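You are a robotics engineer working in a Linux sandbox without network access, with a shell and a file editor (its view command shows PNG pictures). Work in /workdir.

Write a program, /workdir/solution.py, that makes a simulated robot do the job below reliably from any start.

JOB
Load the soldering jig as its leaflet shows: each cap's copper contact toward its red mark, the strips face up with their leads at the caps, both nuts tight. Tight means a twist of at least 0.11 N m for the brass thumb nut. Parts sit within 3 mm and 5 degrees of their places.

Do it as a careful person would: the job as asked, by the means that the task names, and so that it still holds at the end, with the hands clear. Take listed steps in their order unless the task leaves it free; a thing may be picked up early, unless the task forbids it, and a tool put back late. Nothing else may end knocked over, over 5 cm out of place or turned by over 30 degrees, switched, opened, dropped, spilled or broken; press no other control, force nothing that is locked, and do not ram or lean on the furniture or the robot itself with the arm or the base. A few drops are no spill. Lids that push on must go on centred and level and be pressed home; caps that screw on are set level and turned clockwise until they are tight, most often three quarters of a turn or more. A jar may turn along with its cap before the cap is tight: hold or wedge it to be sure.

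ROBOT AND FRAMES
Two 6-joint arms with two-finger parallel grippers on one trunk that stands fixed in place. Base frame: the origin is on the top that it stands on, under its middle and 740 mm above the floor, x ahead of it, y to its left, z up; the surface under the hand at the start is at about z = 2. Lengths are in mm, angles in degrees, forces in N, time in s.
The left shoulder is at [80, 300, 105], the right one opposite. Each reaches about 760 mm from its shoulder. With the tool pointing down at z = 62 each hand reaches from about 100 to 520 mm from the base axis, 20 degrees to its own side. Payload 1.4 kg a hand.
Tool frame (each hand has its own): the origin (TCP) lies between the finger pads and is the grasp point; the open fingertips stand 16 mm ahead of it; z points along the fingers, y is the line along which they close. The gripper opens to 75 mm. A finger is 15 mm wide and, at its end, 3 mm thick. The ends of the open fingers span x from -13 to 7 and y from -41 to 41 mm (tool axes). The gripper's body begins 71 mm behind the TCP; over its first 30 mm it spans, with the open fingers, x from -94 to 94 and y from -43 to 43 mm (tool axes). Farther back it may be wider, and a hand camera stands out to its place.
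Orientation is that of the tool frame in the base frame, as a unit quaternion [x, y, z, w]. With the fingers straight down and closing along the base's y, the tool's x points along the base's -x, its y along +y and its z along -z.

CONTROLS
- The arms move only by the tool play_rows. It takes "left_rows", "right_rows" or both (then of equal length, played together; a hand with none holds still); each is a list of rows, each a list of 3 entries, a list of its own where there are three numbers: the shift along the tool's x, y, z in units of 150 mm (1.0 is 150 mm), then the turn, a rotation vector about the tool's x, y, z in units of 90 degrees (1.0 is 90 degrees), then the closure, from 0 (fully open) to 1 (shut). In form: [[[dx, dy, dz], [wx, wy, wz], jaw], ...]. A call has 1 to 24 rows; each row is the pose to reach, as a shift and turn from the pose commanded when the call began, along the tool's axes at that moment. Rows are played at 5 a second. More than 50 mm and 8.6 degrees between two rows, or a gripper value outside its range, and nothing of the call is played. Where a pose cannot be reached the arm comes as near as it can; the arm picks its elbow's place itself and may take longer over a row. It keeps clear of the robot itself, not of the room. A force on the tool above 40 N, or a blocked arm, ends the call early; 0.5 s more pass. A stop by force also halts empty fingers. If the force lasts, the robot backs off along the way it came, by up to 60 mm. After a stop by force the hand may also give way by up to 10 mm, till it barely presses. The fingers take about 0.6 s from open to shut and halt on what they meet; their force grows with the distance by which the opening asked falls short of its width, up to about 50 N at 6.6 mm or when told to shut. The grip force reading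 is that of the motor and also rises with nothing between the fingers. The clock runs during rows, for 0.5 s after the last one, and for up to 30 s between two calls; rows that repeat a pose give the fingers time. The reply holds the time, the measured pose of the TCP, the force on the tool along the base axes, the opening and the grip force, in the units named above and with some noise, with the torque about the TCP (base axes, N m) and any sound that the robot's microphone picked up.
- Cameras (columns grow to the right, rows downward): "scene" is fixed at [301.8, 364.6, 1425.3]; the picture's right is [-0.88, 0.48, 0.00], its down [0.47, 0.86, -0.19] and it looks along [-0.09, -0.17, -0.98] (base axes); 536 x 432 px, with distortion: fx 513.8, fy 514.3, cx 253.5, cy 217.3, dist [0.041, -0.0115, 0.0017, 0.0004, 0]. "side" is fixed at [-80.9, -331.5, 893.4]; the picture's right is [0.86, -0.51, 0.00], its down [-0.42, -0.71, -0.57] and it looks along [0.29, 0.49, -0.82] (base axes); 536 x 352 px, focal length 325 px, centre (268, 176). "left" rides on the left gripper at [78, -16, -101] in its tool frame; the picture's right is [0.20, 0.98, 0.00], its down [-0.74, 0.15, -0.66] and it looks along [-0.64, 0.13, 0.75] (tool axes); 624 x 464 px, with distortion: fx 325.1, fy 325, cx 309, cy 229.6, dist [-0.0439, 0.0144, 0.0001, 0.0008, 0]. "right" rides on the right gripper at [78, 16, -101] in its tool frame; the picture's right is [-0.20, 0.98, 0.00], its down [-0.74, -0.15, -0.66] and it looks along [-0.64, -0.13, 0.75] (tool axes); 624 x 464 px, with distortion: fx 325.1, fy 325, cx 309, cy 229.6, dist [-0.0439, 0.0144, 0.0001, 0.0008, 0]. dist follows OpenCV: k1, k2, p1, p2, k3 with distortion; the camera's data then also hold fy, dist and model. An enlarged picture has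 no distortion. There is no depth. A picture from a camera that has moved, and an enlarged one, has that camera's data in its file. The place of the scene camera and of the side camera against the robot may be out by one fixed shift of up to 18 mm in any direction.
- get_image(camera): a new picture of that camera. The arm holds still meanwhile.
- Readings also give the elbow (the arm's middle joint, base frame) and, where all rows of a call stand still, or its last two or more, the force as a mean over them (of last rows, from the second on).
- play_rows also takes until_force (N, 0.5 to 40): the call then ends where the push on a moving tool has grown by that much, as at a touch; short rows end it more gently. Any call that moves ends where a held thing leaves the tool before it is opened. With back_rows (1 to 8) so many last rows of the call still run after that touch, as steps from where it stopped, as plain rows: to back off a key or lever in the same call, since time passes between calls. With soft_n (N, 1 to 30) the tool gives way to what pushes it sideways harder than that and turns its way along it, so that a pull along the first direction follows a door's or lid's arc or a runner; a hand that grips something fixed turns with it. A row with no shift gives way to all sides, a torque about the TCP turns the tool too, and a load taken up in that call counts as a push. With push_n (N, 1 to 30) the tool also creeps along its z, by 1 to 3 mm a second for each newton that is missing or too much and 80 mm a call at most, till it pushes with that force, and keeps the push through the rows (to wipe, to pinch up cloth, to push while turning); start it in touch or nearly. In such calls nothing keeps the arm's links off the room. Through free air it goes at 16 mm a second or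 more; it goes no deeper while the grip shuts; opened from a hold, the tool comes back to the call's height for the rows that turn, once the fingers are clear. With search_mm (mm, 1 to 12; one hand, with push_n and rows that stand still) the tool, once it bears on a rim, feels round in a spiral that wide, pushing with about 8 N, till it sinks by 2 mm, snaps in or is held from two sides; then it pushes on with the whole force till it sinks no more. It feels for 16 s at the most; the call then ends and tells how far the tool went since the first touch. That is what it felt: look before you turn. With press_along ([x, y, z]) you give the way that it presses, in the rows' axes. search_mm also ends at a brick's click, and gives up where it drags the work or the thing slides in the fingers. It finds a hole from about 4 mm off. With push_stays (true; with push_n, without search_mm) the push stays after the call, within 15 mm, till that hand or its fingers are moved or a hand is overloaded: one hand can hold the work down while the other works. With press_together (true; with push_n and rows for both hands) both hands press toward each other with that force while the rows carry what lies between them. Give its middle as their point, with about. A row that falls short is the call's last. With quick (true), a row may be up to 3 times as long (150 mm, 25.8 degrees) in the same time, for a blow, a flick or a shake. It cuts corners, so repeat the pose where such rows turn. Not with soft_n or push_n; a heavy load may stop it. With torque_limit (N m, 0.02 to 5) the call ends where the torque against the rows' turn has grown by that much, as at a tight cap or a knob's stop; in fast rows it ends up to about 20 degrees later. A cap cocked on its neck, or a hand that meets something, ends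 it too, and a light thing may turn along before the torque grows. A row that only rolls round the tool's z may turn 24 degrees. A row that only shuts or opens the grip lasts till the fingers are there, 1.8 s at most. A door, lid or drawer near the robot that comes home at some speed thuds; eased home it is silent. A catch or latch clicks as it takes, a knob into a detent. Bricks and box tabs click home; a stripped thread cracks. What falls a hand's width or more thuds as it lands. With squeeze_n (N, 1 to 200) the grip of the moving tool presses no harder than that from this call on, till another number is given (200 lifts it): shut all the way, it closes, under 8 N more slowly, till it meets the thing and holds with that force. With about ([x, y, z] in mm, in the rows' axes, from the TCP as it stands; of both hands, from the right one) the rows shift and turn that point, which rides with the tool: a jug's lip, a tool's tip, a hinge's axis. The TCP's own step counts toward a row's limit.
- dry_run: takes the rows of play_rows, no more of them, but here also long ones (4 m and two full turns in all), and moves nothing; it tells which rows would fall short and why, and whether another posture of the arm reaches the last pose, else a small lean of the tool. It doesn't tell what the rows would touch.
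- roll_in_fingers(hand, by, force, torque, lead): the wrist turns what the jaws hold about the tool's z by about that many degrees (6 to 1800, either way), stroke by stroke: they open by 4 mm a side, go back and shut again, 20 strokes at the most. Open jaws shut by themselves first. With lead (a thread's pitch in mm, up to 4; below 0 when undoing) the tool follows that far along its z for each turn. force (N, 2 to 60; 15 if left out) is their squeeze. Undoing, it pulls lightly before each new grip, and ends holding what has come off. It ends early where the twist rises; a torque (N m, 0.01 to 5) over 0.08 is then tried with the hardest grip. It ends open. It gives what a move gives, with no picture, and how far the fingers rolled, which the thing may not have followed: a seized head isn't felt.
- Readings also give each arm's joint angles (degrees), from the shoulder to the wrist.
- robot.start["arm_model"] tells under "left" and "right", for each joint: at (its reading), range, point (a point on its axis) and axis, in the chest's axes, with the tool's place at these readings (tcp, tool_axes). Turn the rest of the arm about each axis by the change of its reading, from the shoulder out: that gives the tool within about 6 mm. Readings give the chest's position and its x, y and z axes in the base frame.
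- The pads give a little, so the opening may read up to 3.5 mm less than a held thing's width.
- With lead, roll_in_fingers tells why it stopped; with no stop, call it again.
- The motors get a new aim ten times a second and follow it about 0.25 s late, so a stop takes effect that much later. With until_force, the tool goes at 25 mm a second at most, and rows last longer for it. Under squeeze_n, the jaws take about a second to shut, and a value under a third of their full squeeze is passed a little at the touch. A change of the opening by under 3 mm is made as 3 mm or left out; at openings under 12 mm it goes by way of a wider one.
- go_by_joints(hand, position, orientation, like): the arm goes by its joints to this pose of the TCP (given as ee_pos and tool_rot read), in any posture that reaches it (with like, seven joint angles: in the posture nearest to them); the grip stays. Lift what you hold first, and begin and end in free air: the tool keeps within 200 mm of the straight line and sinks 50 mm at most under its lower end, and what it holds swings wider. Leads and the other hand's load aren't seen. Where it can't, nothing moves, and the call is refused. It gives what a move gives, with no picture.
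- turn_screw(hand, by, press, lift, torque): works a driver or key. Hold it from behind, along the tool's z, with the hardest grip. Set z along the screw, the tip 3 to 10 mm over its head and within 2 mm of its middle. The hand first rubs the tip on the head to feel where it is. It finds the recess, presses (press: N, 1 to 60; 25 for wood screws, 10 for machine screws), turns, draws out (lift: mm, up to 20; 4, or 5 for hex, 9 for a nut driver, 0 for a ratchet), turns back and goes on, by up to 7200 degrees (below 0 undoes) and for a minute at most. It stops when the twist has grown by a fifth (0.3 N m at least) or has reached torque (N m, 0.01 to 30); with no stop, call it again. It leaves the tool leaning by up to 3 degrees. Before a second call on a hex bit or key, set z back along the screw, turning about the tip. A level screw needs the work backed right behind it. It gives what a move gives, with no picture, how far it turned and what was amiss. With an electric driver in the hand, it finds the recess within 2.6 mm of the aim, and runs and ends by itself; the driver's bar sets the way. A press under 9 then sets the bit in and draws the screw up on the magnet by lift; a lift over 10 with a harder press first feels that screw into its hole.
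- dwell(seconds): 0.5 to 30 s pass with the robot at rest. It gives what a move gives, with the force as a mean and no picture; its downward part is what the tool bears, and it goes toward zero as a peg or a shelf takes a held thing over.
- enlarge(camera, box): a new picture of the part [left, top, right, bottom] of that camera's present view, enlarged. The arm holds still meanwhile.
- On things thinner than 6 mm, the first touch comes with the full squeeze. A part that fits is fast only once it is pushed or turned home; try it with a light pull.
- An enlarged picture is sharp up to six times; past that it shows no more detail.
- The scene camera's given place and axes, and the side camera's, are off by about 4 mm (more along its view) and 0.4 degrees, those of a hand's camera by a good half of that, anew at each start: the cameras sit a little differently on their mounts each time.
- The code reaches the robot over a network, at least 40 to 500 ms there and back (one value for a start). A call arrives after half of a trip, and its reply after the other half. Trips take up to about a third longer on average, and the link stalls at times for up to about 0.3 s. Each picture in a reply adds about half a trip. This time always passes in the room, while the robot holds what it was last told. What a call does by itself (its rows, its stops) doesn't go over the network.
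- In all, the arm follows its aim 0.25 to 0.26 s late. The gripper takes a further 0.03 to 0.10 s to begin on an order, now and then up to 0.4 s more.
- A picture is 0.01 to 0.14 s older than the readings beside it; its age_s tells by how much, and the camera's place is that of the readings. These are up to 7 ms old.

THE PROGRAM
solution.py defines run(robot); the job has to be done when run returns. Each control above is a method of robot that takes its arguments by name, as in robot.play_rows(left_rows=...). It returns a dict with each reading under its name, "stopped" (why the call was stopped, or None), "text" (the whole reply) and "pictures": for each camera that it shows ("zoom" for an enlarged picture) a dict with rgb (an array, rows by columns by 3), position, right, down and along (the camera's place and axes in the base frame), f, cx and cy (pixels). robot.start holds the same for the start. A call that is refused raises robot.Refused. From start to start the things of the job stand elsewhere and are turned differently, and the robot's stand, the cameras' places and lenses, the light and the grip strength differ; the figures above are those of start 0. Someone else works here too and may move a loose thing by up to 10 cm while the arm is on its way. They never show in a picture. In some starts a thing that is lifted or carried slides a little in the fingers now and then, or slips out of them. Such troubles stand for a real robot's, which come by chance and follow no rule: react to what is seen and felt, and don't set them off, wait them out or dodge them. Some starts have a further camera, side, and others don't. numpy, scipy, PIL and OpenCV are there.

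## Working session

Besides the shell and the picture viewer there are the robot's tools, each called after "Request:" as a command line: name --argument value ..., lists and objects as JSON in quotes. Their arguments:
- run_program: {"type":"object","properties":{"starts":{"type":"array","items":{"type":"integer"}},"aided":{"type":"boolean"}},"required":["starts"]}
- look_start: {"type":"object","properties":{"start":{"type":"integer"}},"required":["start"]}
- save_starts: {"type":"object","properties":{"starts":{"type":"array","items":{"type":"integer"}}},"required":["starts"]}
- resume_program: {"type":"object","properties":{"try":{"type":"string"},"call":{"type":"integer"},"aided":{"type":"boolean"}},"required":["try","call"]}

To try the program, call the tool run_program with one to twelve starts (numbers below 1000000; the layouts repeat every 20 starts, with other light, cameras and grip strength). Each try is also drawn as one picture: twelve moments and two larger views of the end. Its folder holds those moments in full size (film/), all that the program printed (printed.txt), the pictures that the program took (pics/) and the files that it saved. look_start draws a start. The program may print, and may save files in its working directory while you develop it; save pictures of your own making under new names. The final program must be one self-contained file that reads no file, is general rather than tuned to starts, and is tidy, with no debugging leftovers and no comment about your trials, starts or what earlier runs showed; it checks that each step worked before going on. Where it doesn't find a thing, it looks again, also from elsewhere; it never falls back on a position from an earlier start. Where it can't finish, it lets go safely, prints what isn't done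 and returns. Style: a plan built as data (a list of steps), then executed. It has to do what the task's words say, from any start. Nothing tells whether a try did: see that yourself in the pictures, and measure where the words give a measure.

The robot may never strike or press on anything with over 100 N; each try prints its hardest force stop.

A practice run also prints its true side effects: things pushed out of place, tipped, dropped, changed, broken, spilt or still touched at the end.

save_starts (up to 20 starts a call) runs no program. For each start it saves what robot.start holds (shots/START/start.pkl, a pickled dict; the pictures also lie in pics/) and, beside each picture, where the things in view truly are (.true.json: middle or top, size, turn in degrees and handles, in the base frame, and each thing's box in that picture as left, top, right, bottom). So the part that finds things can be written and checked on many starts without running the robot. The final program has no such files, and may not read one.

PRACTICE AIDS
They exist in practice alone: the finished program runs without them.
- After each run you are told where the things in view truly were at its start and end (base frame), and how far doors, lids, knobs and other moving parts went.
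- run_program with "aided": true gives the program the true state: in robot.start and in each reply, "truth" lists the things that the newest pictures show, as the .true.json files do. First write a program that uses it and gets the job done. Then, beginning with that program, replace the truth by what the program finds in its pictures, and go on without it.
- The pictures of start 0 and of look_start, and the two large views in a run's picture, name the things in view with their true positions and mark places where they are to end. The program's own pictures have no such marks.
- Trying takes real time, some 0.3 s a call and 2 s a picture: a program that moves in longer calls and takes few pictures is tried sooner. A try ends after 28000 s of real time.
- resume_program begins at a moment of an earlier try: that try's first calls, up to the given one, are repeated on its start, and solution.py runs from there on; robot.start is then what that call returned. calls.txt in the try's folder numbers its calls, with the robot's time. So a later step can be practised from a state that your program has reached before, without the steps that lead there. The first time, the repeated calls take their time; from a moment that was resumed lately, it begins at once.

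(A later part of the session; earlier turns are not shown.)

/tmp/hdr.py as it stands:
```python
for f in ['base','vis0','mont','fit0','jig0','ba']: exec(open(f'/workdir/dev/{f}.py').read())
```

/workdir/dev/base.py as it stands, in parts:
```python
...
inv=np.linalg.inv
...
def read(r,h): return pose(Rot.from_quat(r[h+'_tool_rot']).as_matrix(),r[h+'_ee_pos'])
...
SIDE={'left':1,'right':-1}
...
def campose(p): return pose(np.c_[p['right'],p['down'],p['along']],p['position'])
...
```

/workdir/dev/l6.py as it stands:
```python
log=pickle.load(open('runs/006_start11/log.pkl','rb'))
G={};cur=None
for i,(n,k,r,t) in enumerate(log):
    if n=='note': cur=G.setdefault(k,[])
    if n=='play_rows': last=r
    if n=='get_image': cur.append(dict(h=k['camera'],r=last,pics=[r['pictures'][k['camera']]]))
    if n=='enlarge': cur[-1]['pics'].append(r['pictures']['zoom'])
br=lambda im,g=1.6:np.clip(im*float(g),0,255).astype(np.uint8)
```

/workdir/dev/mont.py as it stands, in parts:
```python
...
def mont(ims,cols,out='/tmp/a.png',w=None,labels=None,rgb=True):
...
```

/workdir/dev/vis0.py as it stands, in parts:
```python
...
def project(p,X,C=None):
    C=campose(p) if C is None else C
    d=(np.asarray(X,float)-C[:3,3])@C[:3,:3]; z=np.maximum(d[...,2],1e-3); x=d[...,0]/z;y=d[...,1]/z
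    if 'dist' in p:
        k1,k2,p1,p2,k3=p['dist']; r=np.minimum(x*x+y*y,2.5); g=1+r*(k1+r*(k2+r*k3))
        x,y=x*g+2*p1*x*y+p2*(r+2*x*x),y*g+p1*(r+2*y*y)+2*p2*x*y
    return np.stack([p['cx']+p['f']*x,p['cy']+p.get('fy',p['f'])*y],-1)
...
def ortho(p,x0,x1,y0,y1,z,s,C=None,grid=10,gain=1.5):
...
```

View /tmp/a.png

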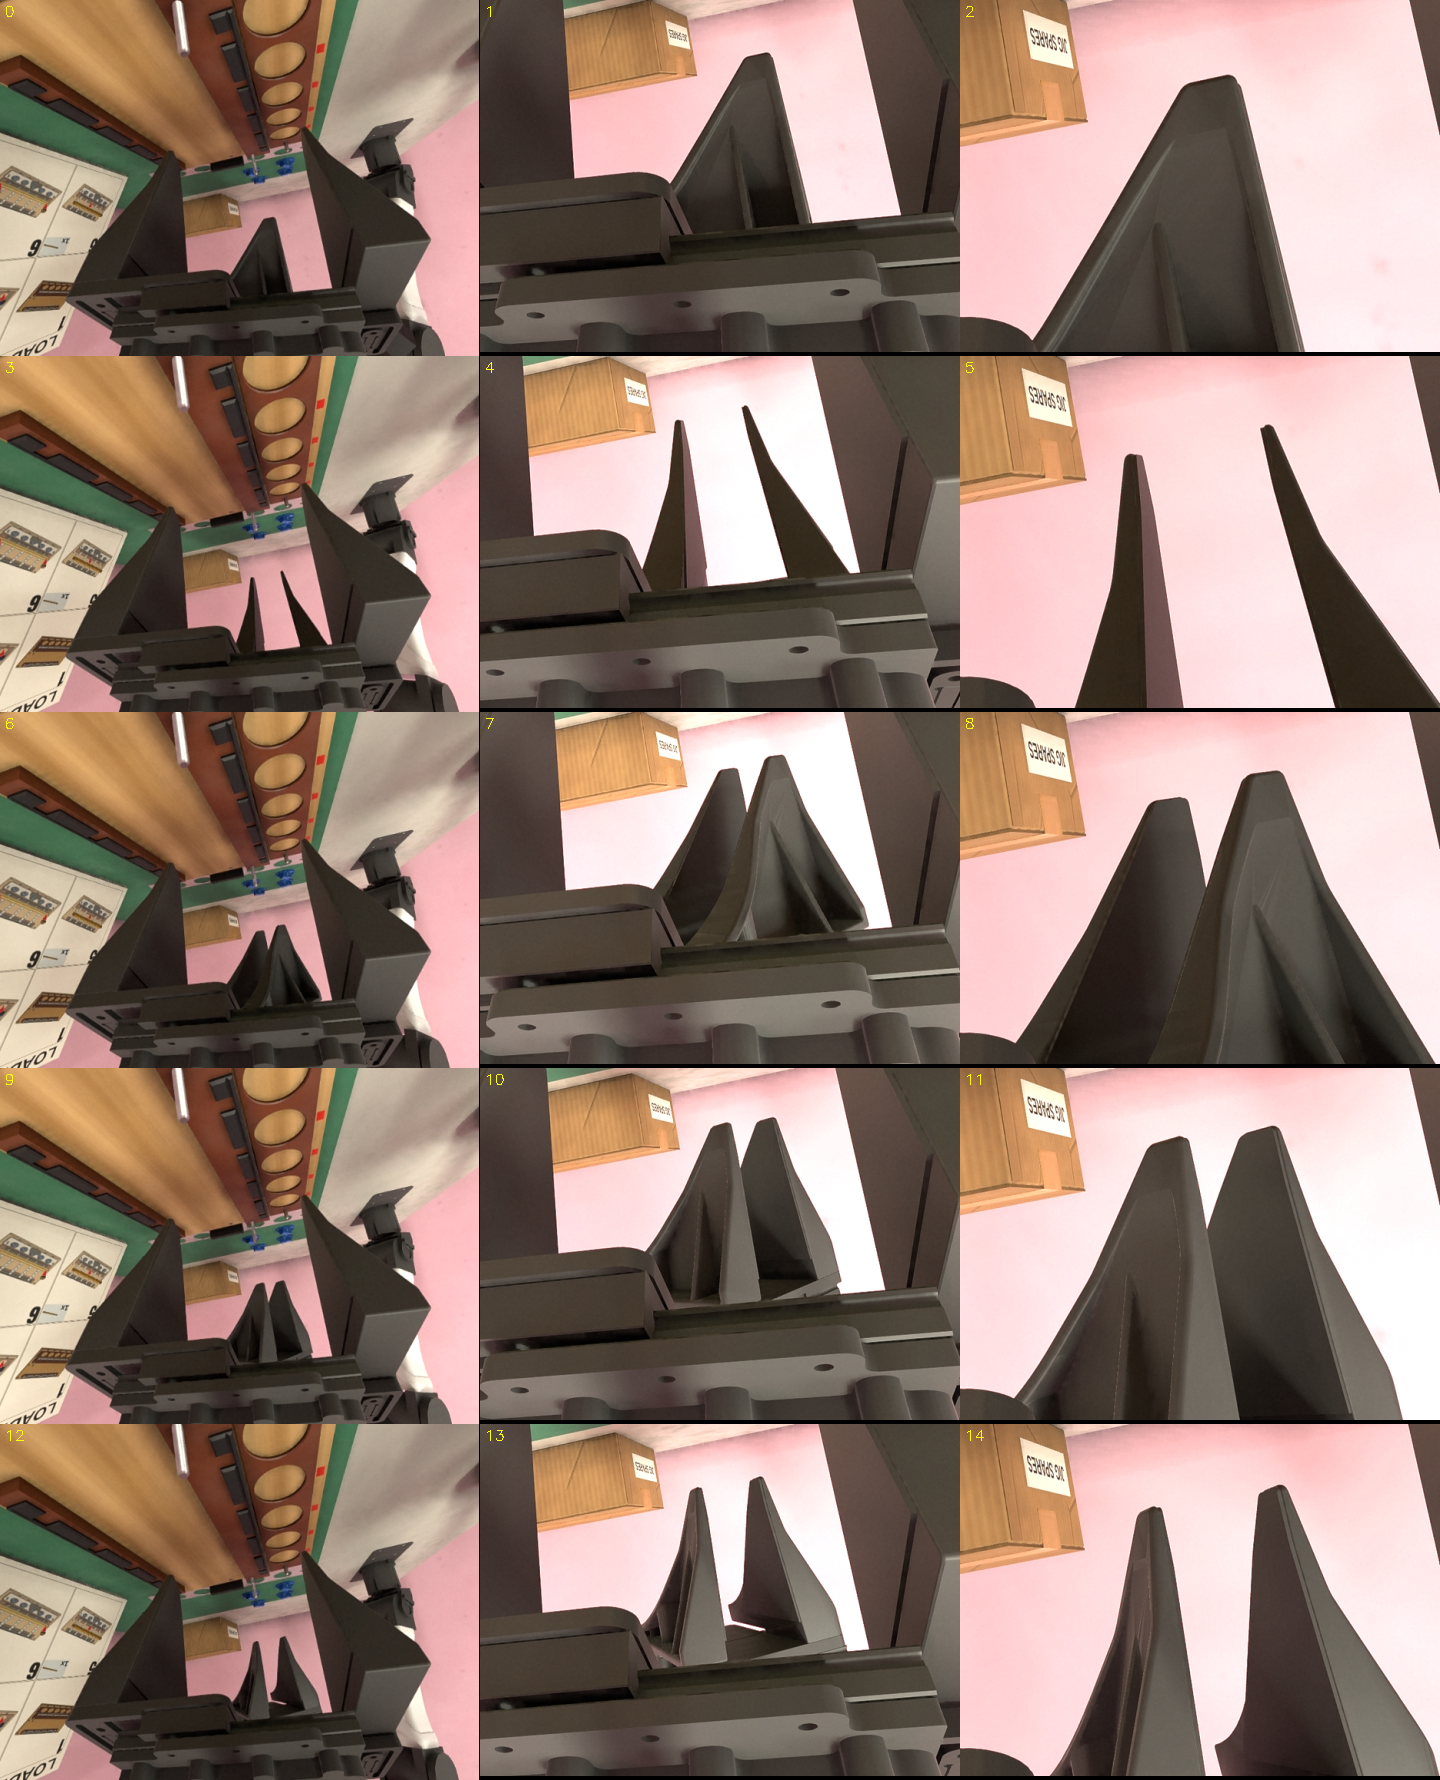

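View /tmp/b.png

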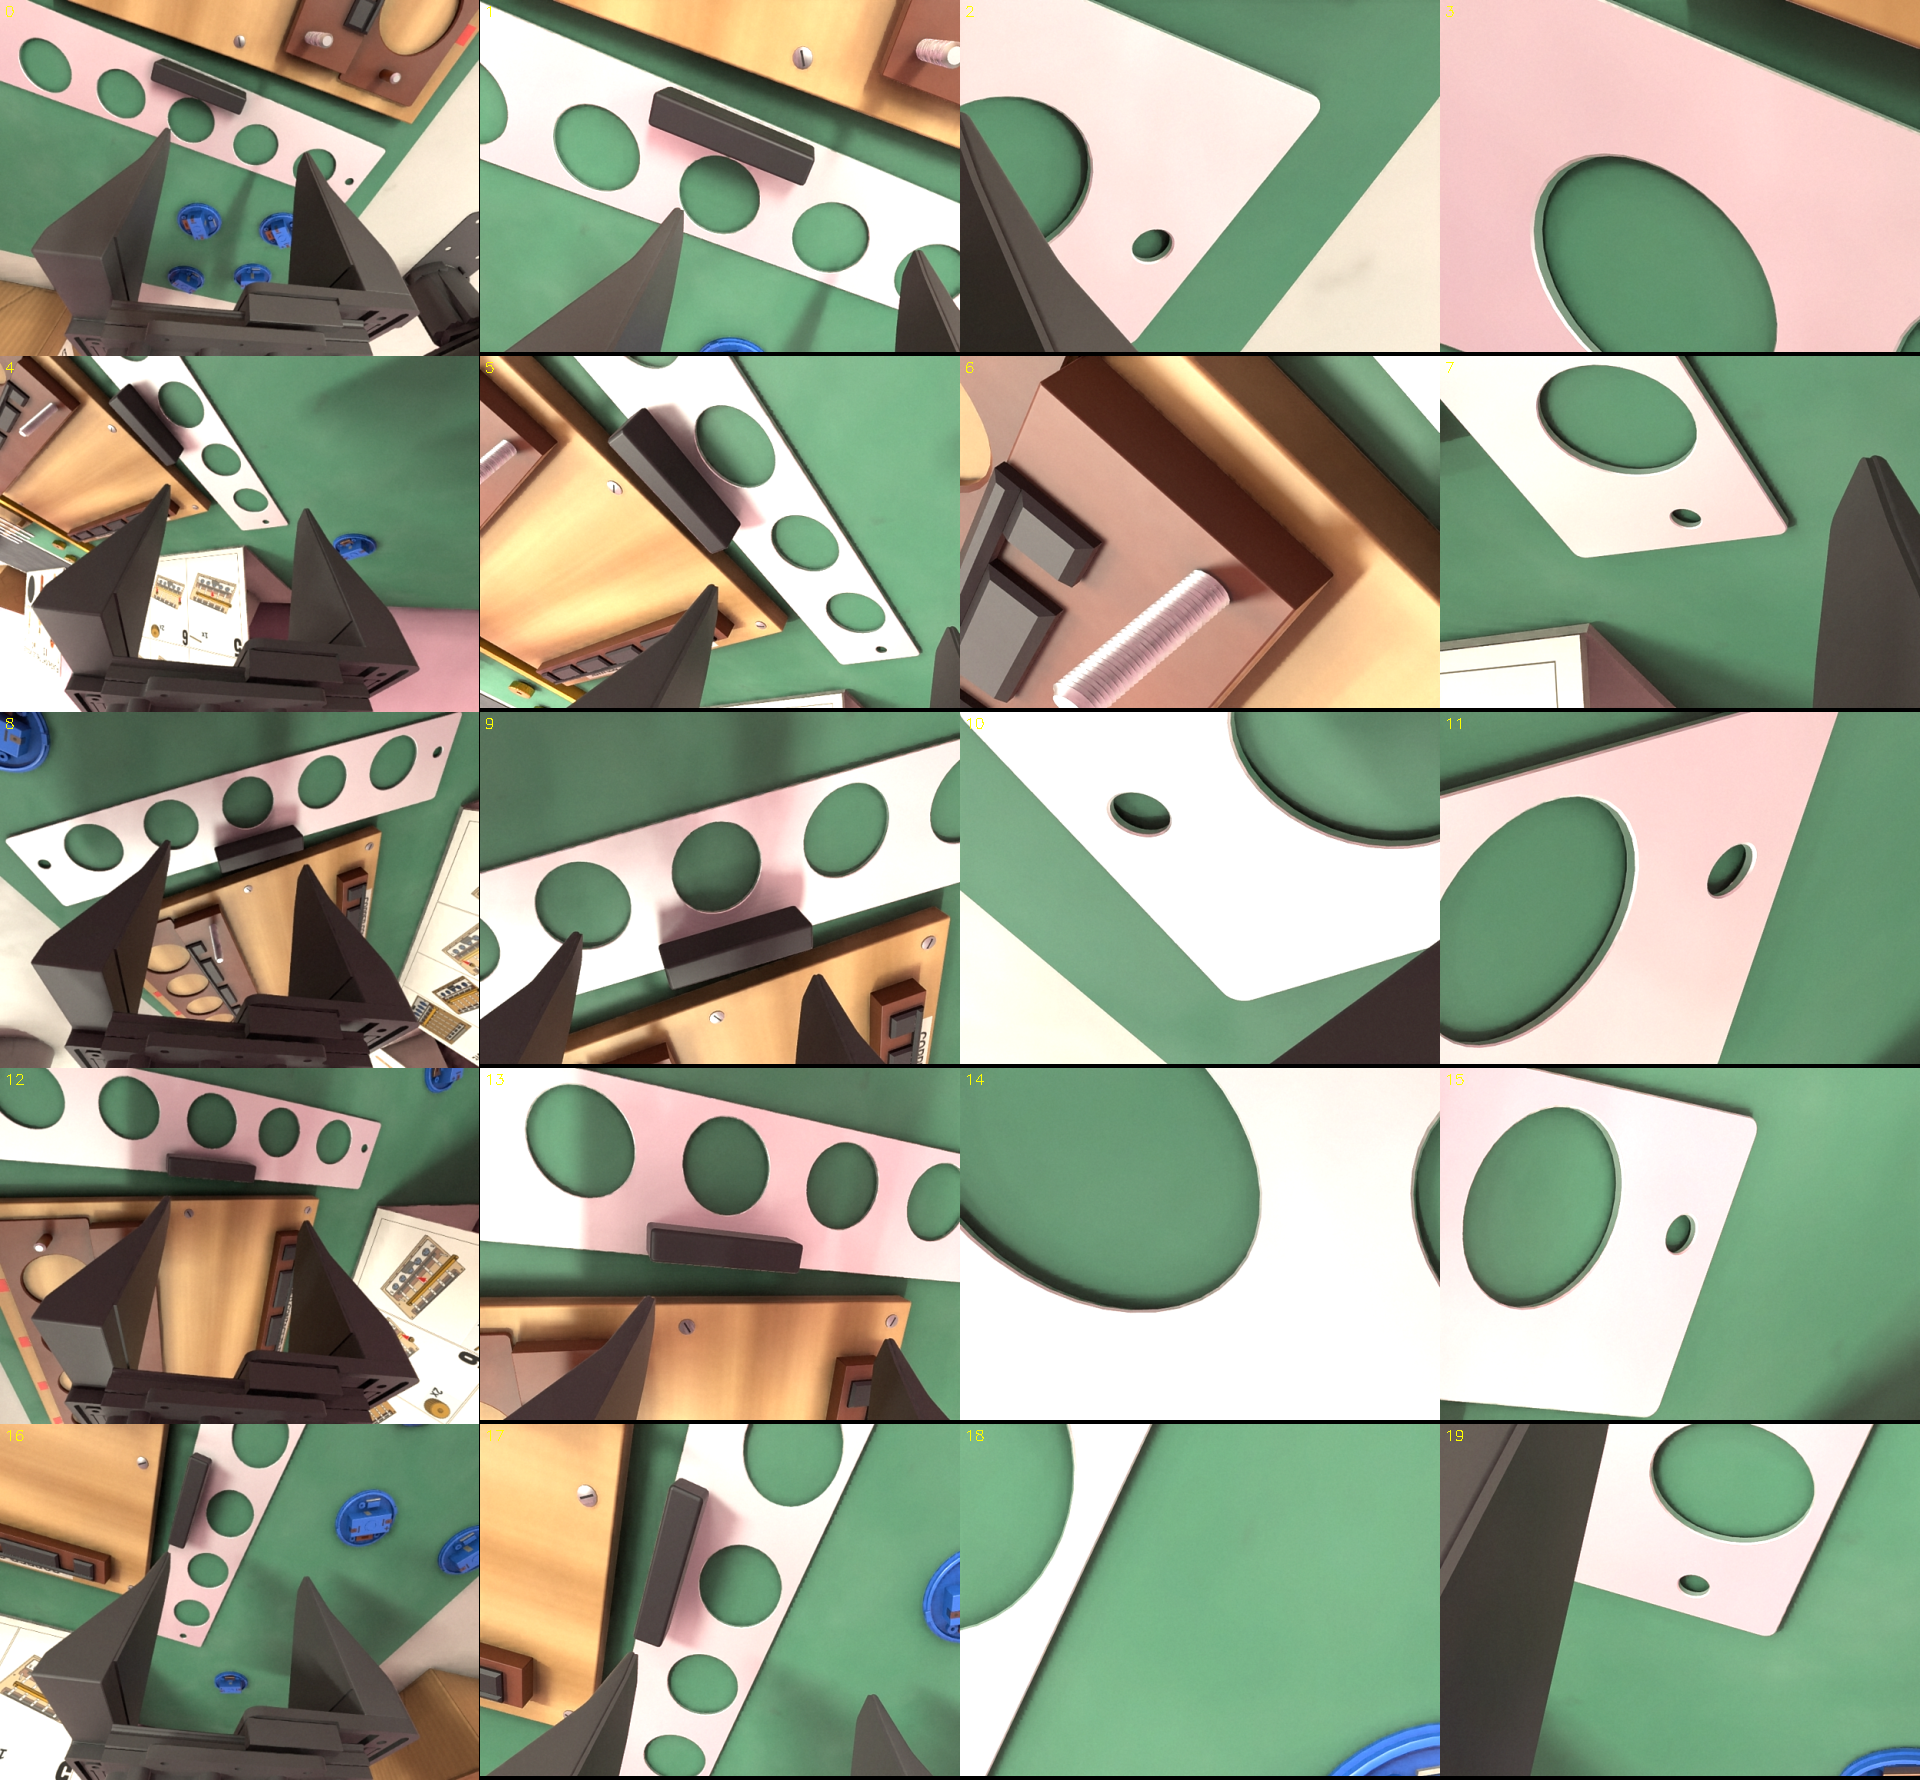

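View /tmp/c.png

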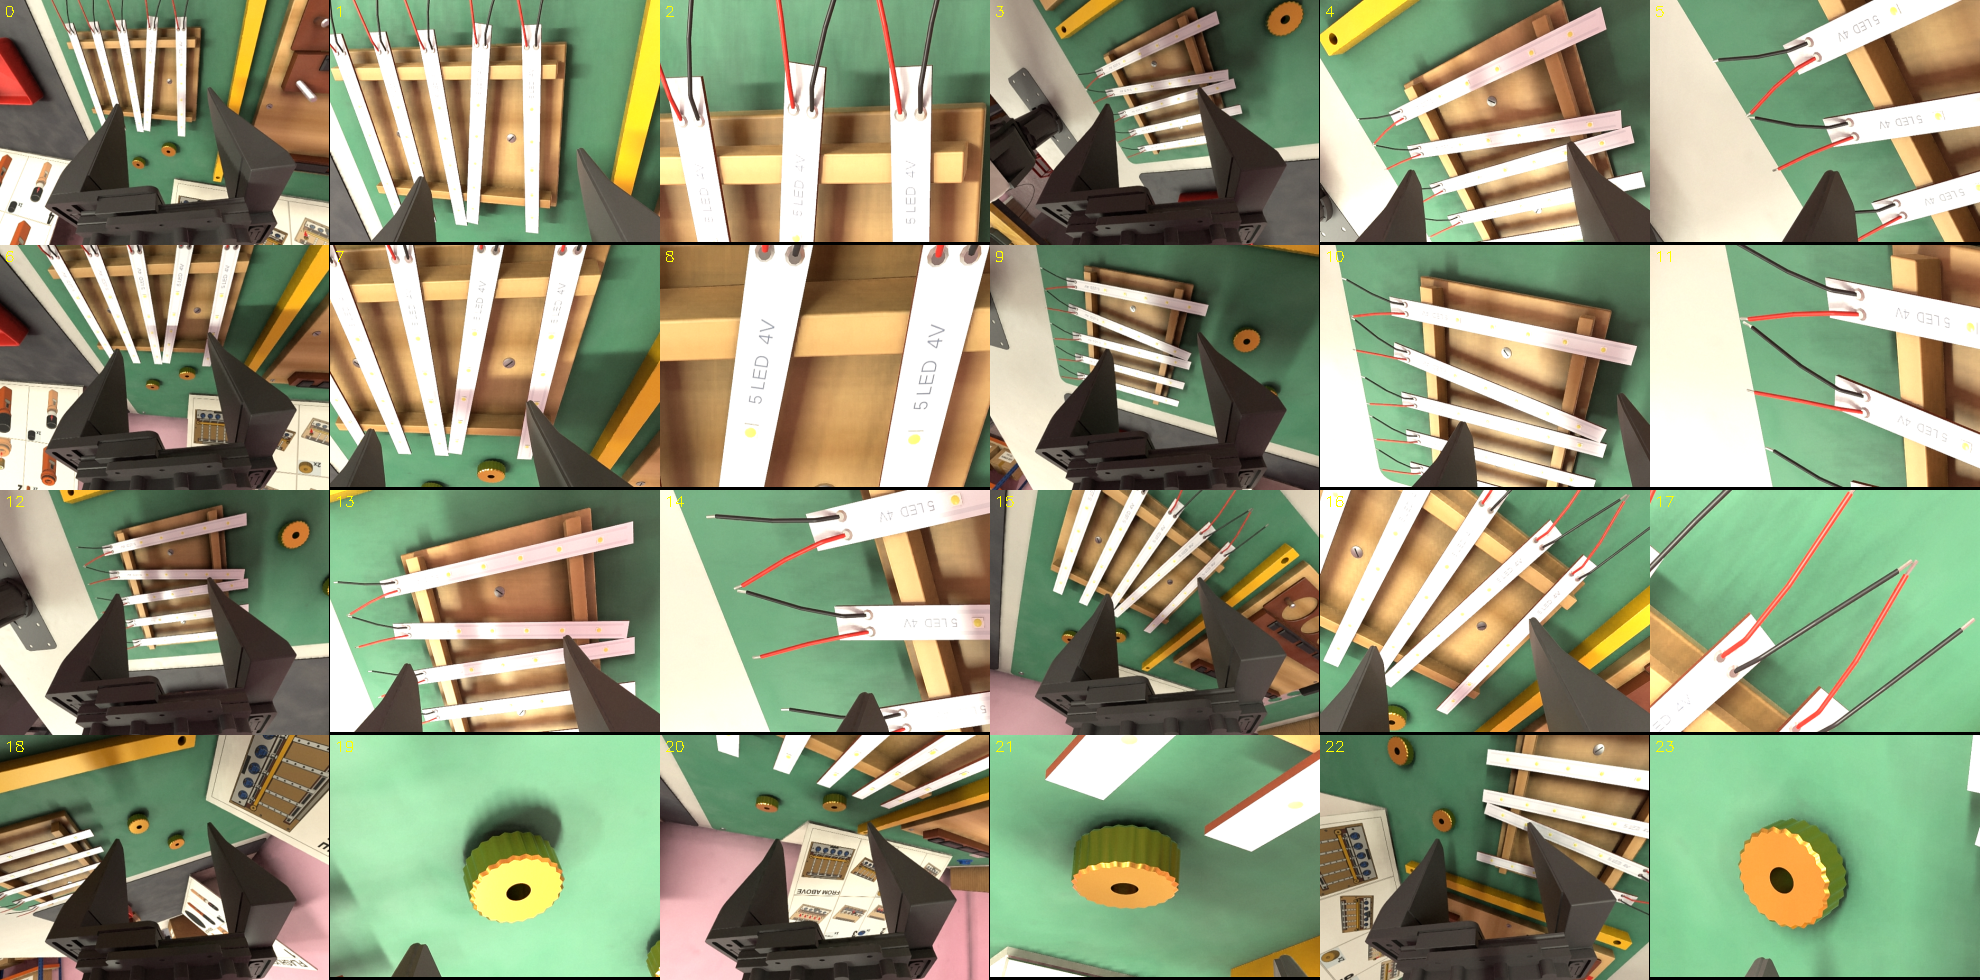

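```bash
cd /workdir; cat > /tmp/v.py <<'E'
exec(open('/tmp/hdr.py').read()); exec(open('dev/l6.py').read())
ims=[]
for h in SIDE:
  for k in (1,2):
    for L in G['own']:
        if L['h']==h:
            ims.append(br(L['pics'][k]['rgb'],2.2))
mont(ims,5,'/tmp/a.png',w=400)
print([ (L['h'],L['r'][L['h']+'_gripper_width'],L['pics'][1]['rgb'].shape,L['pics'][1]['f']) for L in G['own']])
E
python3 /tmp/v.py
```

```text
[('left', 74.9, (458, 624, 3), 1893.8), ('right', 74.9, (458, 624, 3), 1889.7), ('left', 50.0, (458, 624, 3), 1897.9), ('right', 50.0, (458, 624, 3), 1895.9), ('left', 30.1, (458, 624, 3), 1902.0), ('right', 30.1, (458, 624, 3), 1902.0), ('left', 11.9, (458, 624, 3), 1904.1), ('right', 11.9, (458, 624, 3), 1902.0), ('left', 0.0, (458, 624, 3), 1904.1), ('right', 0.0, (458, 624, 3), 1904.1)]
```

View /tmp/a.png

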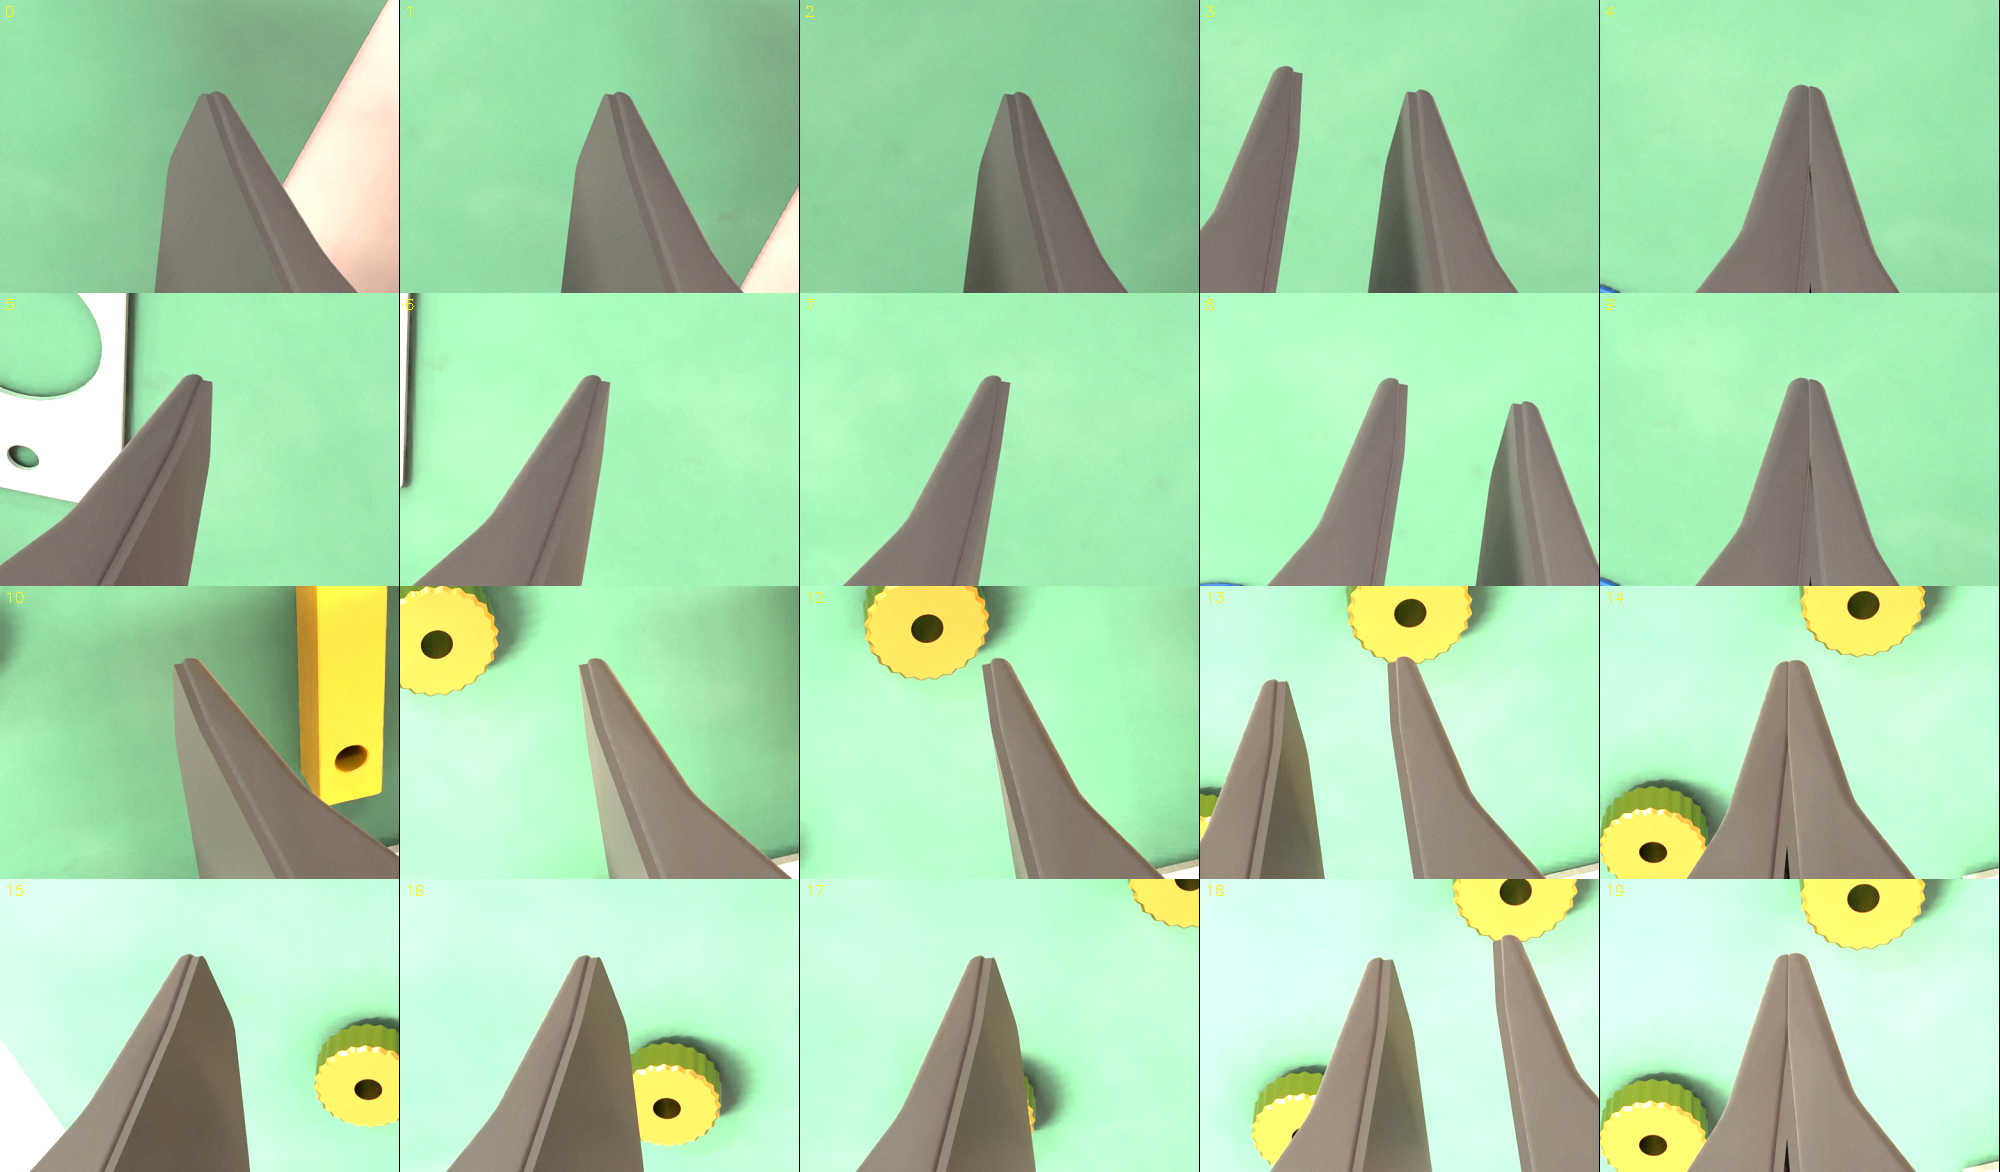

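```bash
cd /workdir; cat > /tmp/f1.py <<'E'
exec(open('/tmp/hdr.py').read()); exec(open('dev/l6.py').read())
from scipy.optimize import least_squares
from scipy import ndimage as ni
def sdf(p,thr=None):
    g=cv2.GaussianBlur(p['rgb'][...,1],(0,0),.8)
    t=thr or (np.percentile(g[g<70],60)+np.percentile(g[g>75],30))/2
    m=g<t; m=ni.binary_opening(m,iterations=1); l,n=ni.label(m); keep=np.unique(l[-3]); m=np.isin(l,keep[keep>0]); m=ni.binary_fill_holes(m)
    return np.where(m,.5-ni.distance_transform_edt(m),ni.distance_transform_edt(~m)-.5).astype(np.float32)
P=dict(za=15.6,xa=3.2,xb=-3.2,ya=0,xa1=9.,xb1=-9.,ya1=0.,ys=1.,yt=2.3,xs=3.2,zs=16,zk=-8,xk=9.5,yk=6,z2=-30,x2=16,y2=20,yb=0.)
def pieces(P):
    g=type('P',(),P)
    tip=[(g.xa,g.ya,g.za),(g.xb,g.yb,g.za),(g.xs,g.ys,g.zs),(g.xs,g.yt,g.zs),(g.xk,g.yk,g.zk),(g.xa1,g.ya1,-10),(g.xb1,g.ya1,-10)]
    return np.array(tip)
V=[]
for L in G['own']:
    h=L['h']; w=L['r'][h+'_gripper_width']; T=read(L['r'],h)
    if w<20: continue
    for k,s in ((1,1),(2,-1)):
        p=L['pics'][k]; V.append((h,w,s,inv(T)@campose(p),p,sdf(p)))
# corner points by hand-free triangulation: topmost point and kinks of the contour
out=[]
for h,w,s,C,p,d in V:
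    c=max(cv2.findContours((d<0).astype(np.uint8),cv2.RETR_EXTERNAL,cv2.CHAIN_APPROX_NONE)[0],key=len)
    a=cv2.approxPolyDP(c,1.6,True)[:,0]; print(h,w,s,a.tolist())
    im=br(p['rgb'],2).copy(); cv2.polylines(im,[a],True,(255,0,0),1); out.append(im)
mont(out,4,w=480)
pickle.dump(V,open('/tmp/V.pkl','wb'))
E
python3 /tmp/f1.py
```

```text
left 74.9 1 [[315, 146], [308, 156], [275, 227], [264, 256], [241, 456], [557, 457], [555, 452], [518, 411], [496, 381], [356, 152], [348, 145], [339, 142], [328, 146]]
left 74.9 -1 [[214, 0], [198, 1], [191, 247], [127, 324], [104, 348], [0, 426], [1, 457], [293, 456], [327, 262], [331, 140], [317, 136], [312, 129], [306, 127], [290, 130], [208, 226], [206, 225]]
right 74.9 1 [[432, 0], [426, 5], [427, 9], [425, 11], [420, 10], [414, 17], [409, 17], [403, 26], [389, 32], [384, 39], [377, 43], [378, 46], [374, 51], [370, 48], [362, 56], [367, 57], [364, 60], [366, 66], [361, 70], [352, 68], [348, 73], [350, 77], [347, 78], [351, 80], [350, 84], [340, 88], [345, 93], [343, 97], [348, 98], [346, 100], [348, 107], [341, 109], [351, 115], [350, 120], [355, 127], [354, 131], [358, 130], [360, 134], [352, 141], [360, 142], [365, 150], [364, 156], [371, 155], [372, 159], [368, 161], [373, 162], [375, 165], [368, 170], [369, 175], [375, 180], [377, 179], [377, 183], [373, 184], [367, 176], [362, 175], [362, 170], [349, 161], [348, 155], [341, 151], [318, 122], [308, 113], [290, 112], [283, 120], [272, 122], [270, 125], [275, 246], [311, 456], [622, 457], [623, 423], [607, 408], [617, 406], [620, 409], [623, 403], [623, 1], [605, 1], [597, 319], [589, 326], [513, 343], [497, 330], [496, 88], [494, 20], [491, 1]]
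right 74.9 -1 [[317, 121], [305, 122], [295, 117], [284, 121], [278, 127], [140, 350], [49, 457], [390, 456], [366, 232], [358, 207]]
left 50.0 1 [[320, 148], [281, 242], [275, 264], [252, 456], [534, 457], [532, 448], [514, 430], [483, 386], [360, 153], [346, 144], [338, 144], [333, 148]]
left 50.0 -1 [[326, 139], [316, 138], [311, 131], [303, 128], [292, 130], [284, 136], [144, 346], [113, 377], [26, 451], [22, 457], [283, 456], [315, 262], [327, 149]]
right 50.0 1 [[281, 124], [283, 140], [305, 227], [352, 360], [350, 364], [354, 366], [349, 373], [356, 380], [349, 379], [352, 383], [348, 389], [349, 404], [346, 410], [350, 411], [349, 415], [352, 417], [352, 422], [347, 430], [350, 433], [354, 424], [354, 430], [360, 434], [359, 438], [363, 436], [367, 441], [361, 442], [366, 446], [370, 440], [374, 442], [371, 439], [379, 434], [389, 457], [609, 457], [580, 428], [621, 418], [623, 416], [623, 400], [604, 406], [595, 405], [583, 411], [560, 412], [479, 344], [456, 321], [323, 122], [315, 115], [303, 113], [297, 115], [292, 122]]
right 50.0 -1 [[542, 300], [537, 295], [536, 288], [527, 281], [524, 274], [515, 270], [507, 262], [459, 245], [429, 243], [395, 248], [379, 255], [374, 261], [366, 265], [364, 272], [361, 272], [351, 221], [316, 130], [311, 122], [298, 123], [293, 119], [280, 122], [269, 136], [152, 357], [73, 456], [379, 457], [376, 406], [363, 306], [370, 297], [382, 296], [389, 290], [397, 292], [412, 287], [419, 292], [434, 290], [437, 292], [436, 298], [440, 301], [444, 297], [455, 297], [457, 300], [453, 303], [461, 311], [464, 311], [467, 306], [470, 308], [470, 313], [475, 310], [481, 319], [479, 322], [485, 326], [488, 321], [490, 331], [498, 338], [492, 349], [496, 348], [500, 352], [493, 364], [495, 372], [518, 365], [531, 356], [543, 334], [543,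 324], [546, 317], [542, 308]]
left 30.1 1 [[320, 147], [316, 153], [280, 262], [255, 456], [511, 457], [469, 395], [360, 155], [351, 146], [338, 144], [333, 148]]
left 30.1 -1 [[327, 140], [315, 138], [313, 133], [306, 129], [295, 130], [286, 136], [168, 354], [152, 373], [69, 457], [278, 456], [315, 233]]
right 30.1 1 [[285, 124], [300, 230], [329, 351], [326, 356], [329, 358], [330, 365], [325, 365], [325, 374], [339, 457], [352, 457], [354, 453], [357, 457], [567, 457], [564, 450], [557, 443], [559, 441], [619, 427], [623, 428], [622, 413], [614, 417], [594, 420], [589, 424], [564, 427], [552, 432], [544, 431], [454, 344], [437, 324], [328, 122], [318, 114], [304, 113], [297, 121]]
right 30.1 -1 [[302, 123], [289, 124], [285, 120], [278, 120], [265, 128], [159, 359], [142, 385], [89, 454], [89, 457], [368, 456], [361, 397], [363, 394], [379, 391], [399, 379], [412, 354], [412, 324], [403, 309], [390, 294], [368, 281], [349, 275], [345, 271], [336, 220]]
```

```bash
cd /workdir; cat > /tmp/f2.py <<'E'
exec(open('/tmp/hdr.py').read()); exec(open('dev/l6.py').read())
from scipy.optimize import least_squares
V=[v for v in pickle.load(open('/tmp/V.pkl','rb')) if v[0]=='left']
pts={'A':[(315,146),(331,140),(319.5,147.5),(326.5,139),(319.5,147.5),(327,140)],
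'B':[(266,250),(327,262),(276,258),(315,262),(280,262),None],
'K':[(504,393),(116,337),(487,391),(138,353),(469,395),(162,362)],
'S':[(342,142),(302,127),(342,144),(300,128),(343,144),(301,129)],
'Bb':[(241,456),(293,456),(252,456),(283,456),(255,456),None],
}
for k,U in pts.items():
    def f(x): return np.concatenate([project(p,[x[0],s*(w/2+x[1])+x[3],x[2]],C)-u for (h,w,s,C,p,d),u in zip(V,U) if u])
    r=least_squares(f,[0,0,10,0]); print(k,r.x,r.fun.round(1))
# views of the left fingers from the right camera
ims=[]
for L in G['fingers']:
    T=read(L['r'],'left'); p=L['pics'][1]
    C=inv(T)@campose(p); print(C[:3,3])
p=G['fingers'][0]['pics'][1]; C=inv(read(G['fingers'][0]['r'],'left'))@campose(p)
def plane(p,C,f,a,b,s=8):
    A,B=np.meshgrid(np.arange(*a,1/s),np.arange(*b,-1/s)); uv=project(p,f(A,B),C).astype(np.float32)
    im=br(cv2.remap(p['rgb'],uv[...,0],uv[...,1],cv2.INTER_CUBIC),2).copy()
    for x in range(a[0],a[1],5):
        for y in range(b[0],b[1],-5): cv2.circle(im,((x-a[0])*s,(b[0]-y)*s),2 if x%10==0 and y%10==0 else 1,(0,255,255) if x and y else (255,0,0),-1)
    return im
ims.append(plane(p,C,lambda A,B:np.stack([A,0*A+np.sign(C[1,3])*17,B],-1),(-50,50),(30,-70)))
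p=G['fingers'][1]['pics'][1]; C=inv(read(G['fingers'][1]['r'],'left'))@campose(p)
ims.append(plane(p,C,lambda A,B:np.stack([0*A,A,B],-1),(-50,50),(30,-70)))
mont(ims,2)
E
python3 /tmp/f2.py
```

```text
A [ 4.24  0.   15.13 -0.28] [ 0.8  0.5  0.7  0.4  0.  -1.3 -0.1  0.8 -0.5 -0.9 -0.8  0.4]
B [-5.9  -0.14 14.61 -0.32] [ 0.   3.9  0.5  1.6 -0.2 -1.6 -0.6 -1.1  0.3 -2.9]
K [ 3.34  7.94 -9.59 -0.24] [ -2.2   4.7  -2.5   6.6  -0.8   6.5   1.9  -6.9   0.7   2.9   2.7 -12.9]
S [ 5.44  1.58 14.21 -0.55] [-0.9  1.8  0.3  0.6  1.6 -0.8 -0.5 -0.4 -0.8 -0.6  0.3 -0.4]
Bb [-16.49  -0.04   3.96  -0.3 ] [  2.7 -10.8  -0.6  10.2  -0.1  -5.7  -1.9   6.3   0.1  -1. ]
[  12.57 -272.55   -0.29]
[-273.08  -19.13   -0.76]
[-202.65 -190.36   -2.03]
[ 192.34 -200.93   -6.67]
[ 259.07 -100.43   -5.7 ]
```

View /tmp/a.png

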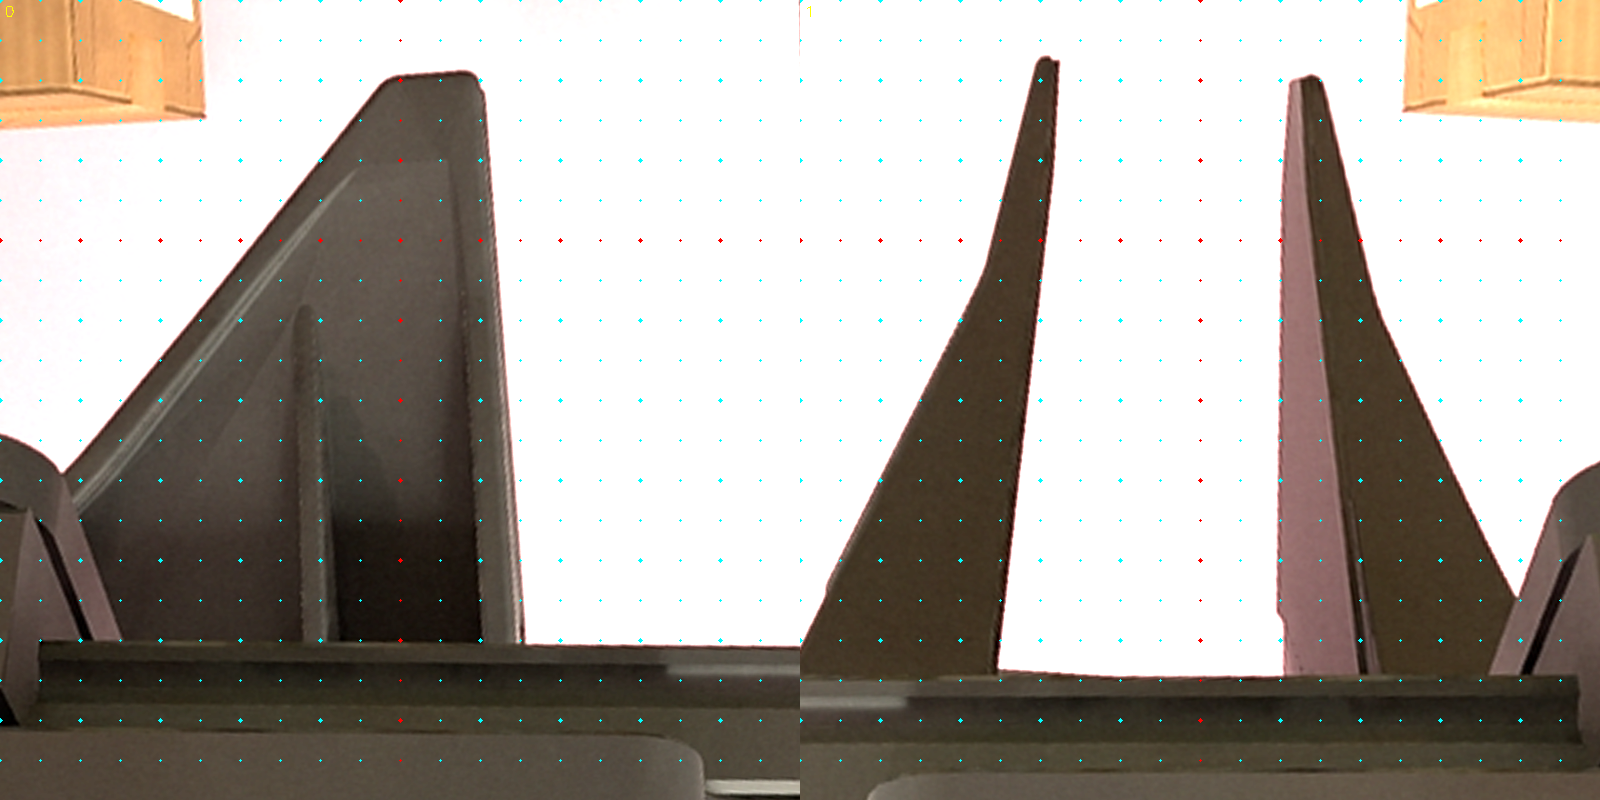

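```bash
cd /workdir; cat > /tmp/v.py <<'E'
exec(open('/tmp/hdr.py').read())
S=[pickle.load(open(f'shots/{i}/start.pkl','rb')) for i in range(20)]
mont([s['pictures']['left']['rgb'] for s in S],5,'/tmp/a.png',w=400)
mont([s['pictures']['right']['rgb'] for s in S],5,'/tmp/b.png',w=400)
mont([ortho(s['pictures']['scene'],50,800,-800,720,8,.5,grid=0,gain=1.2) for s in S][:20],10,'/tmp/c.png',w=200)
E
python3 /tmp/v.py
```

```text
(no output)
```

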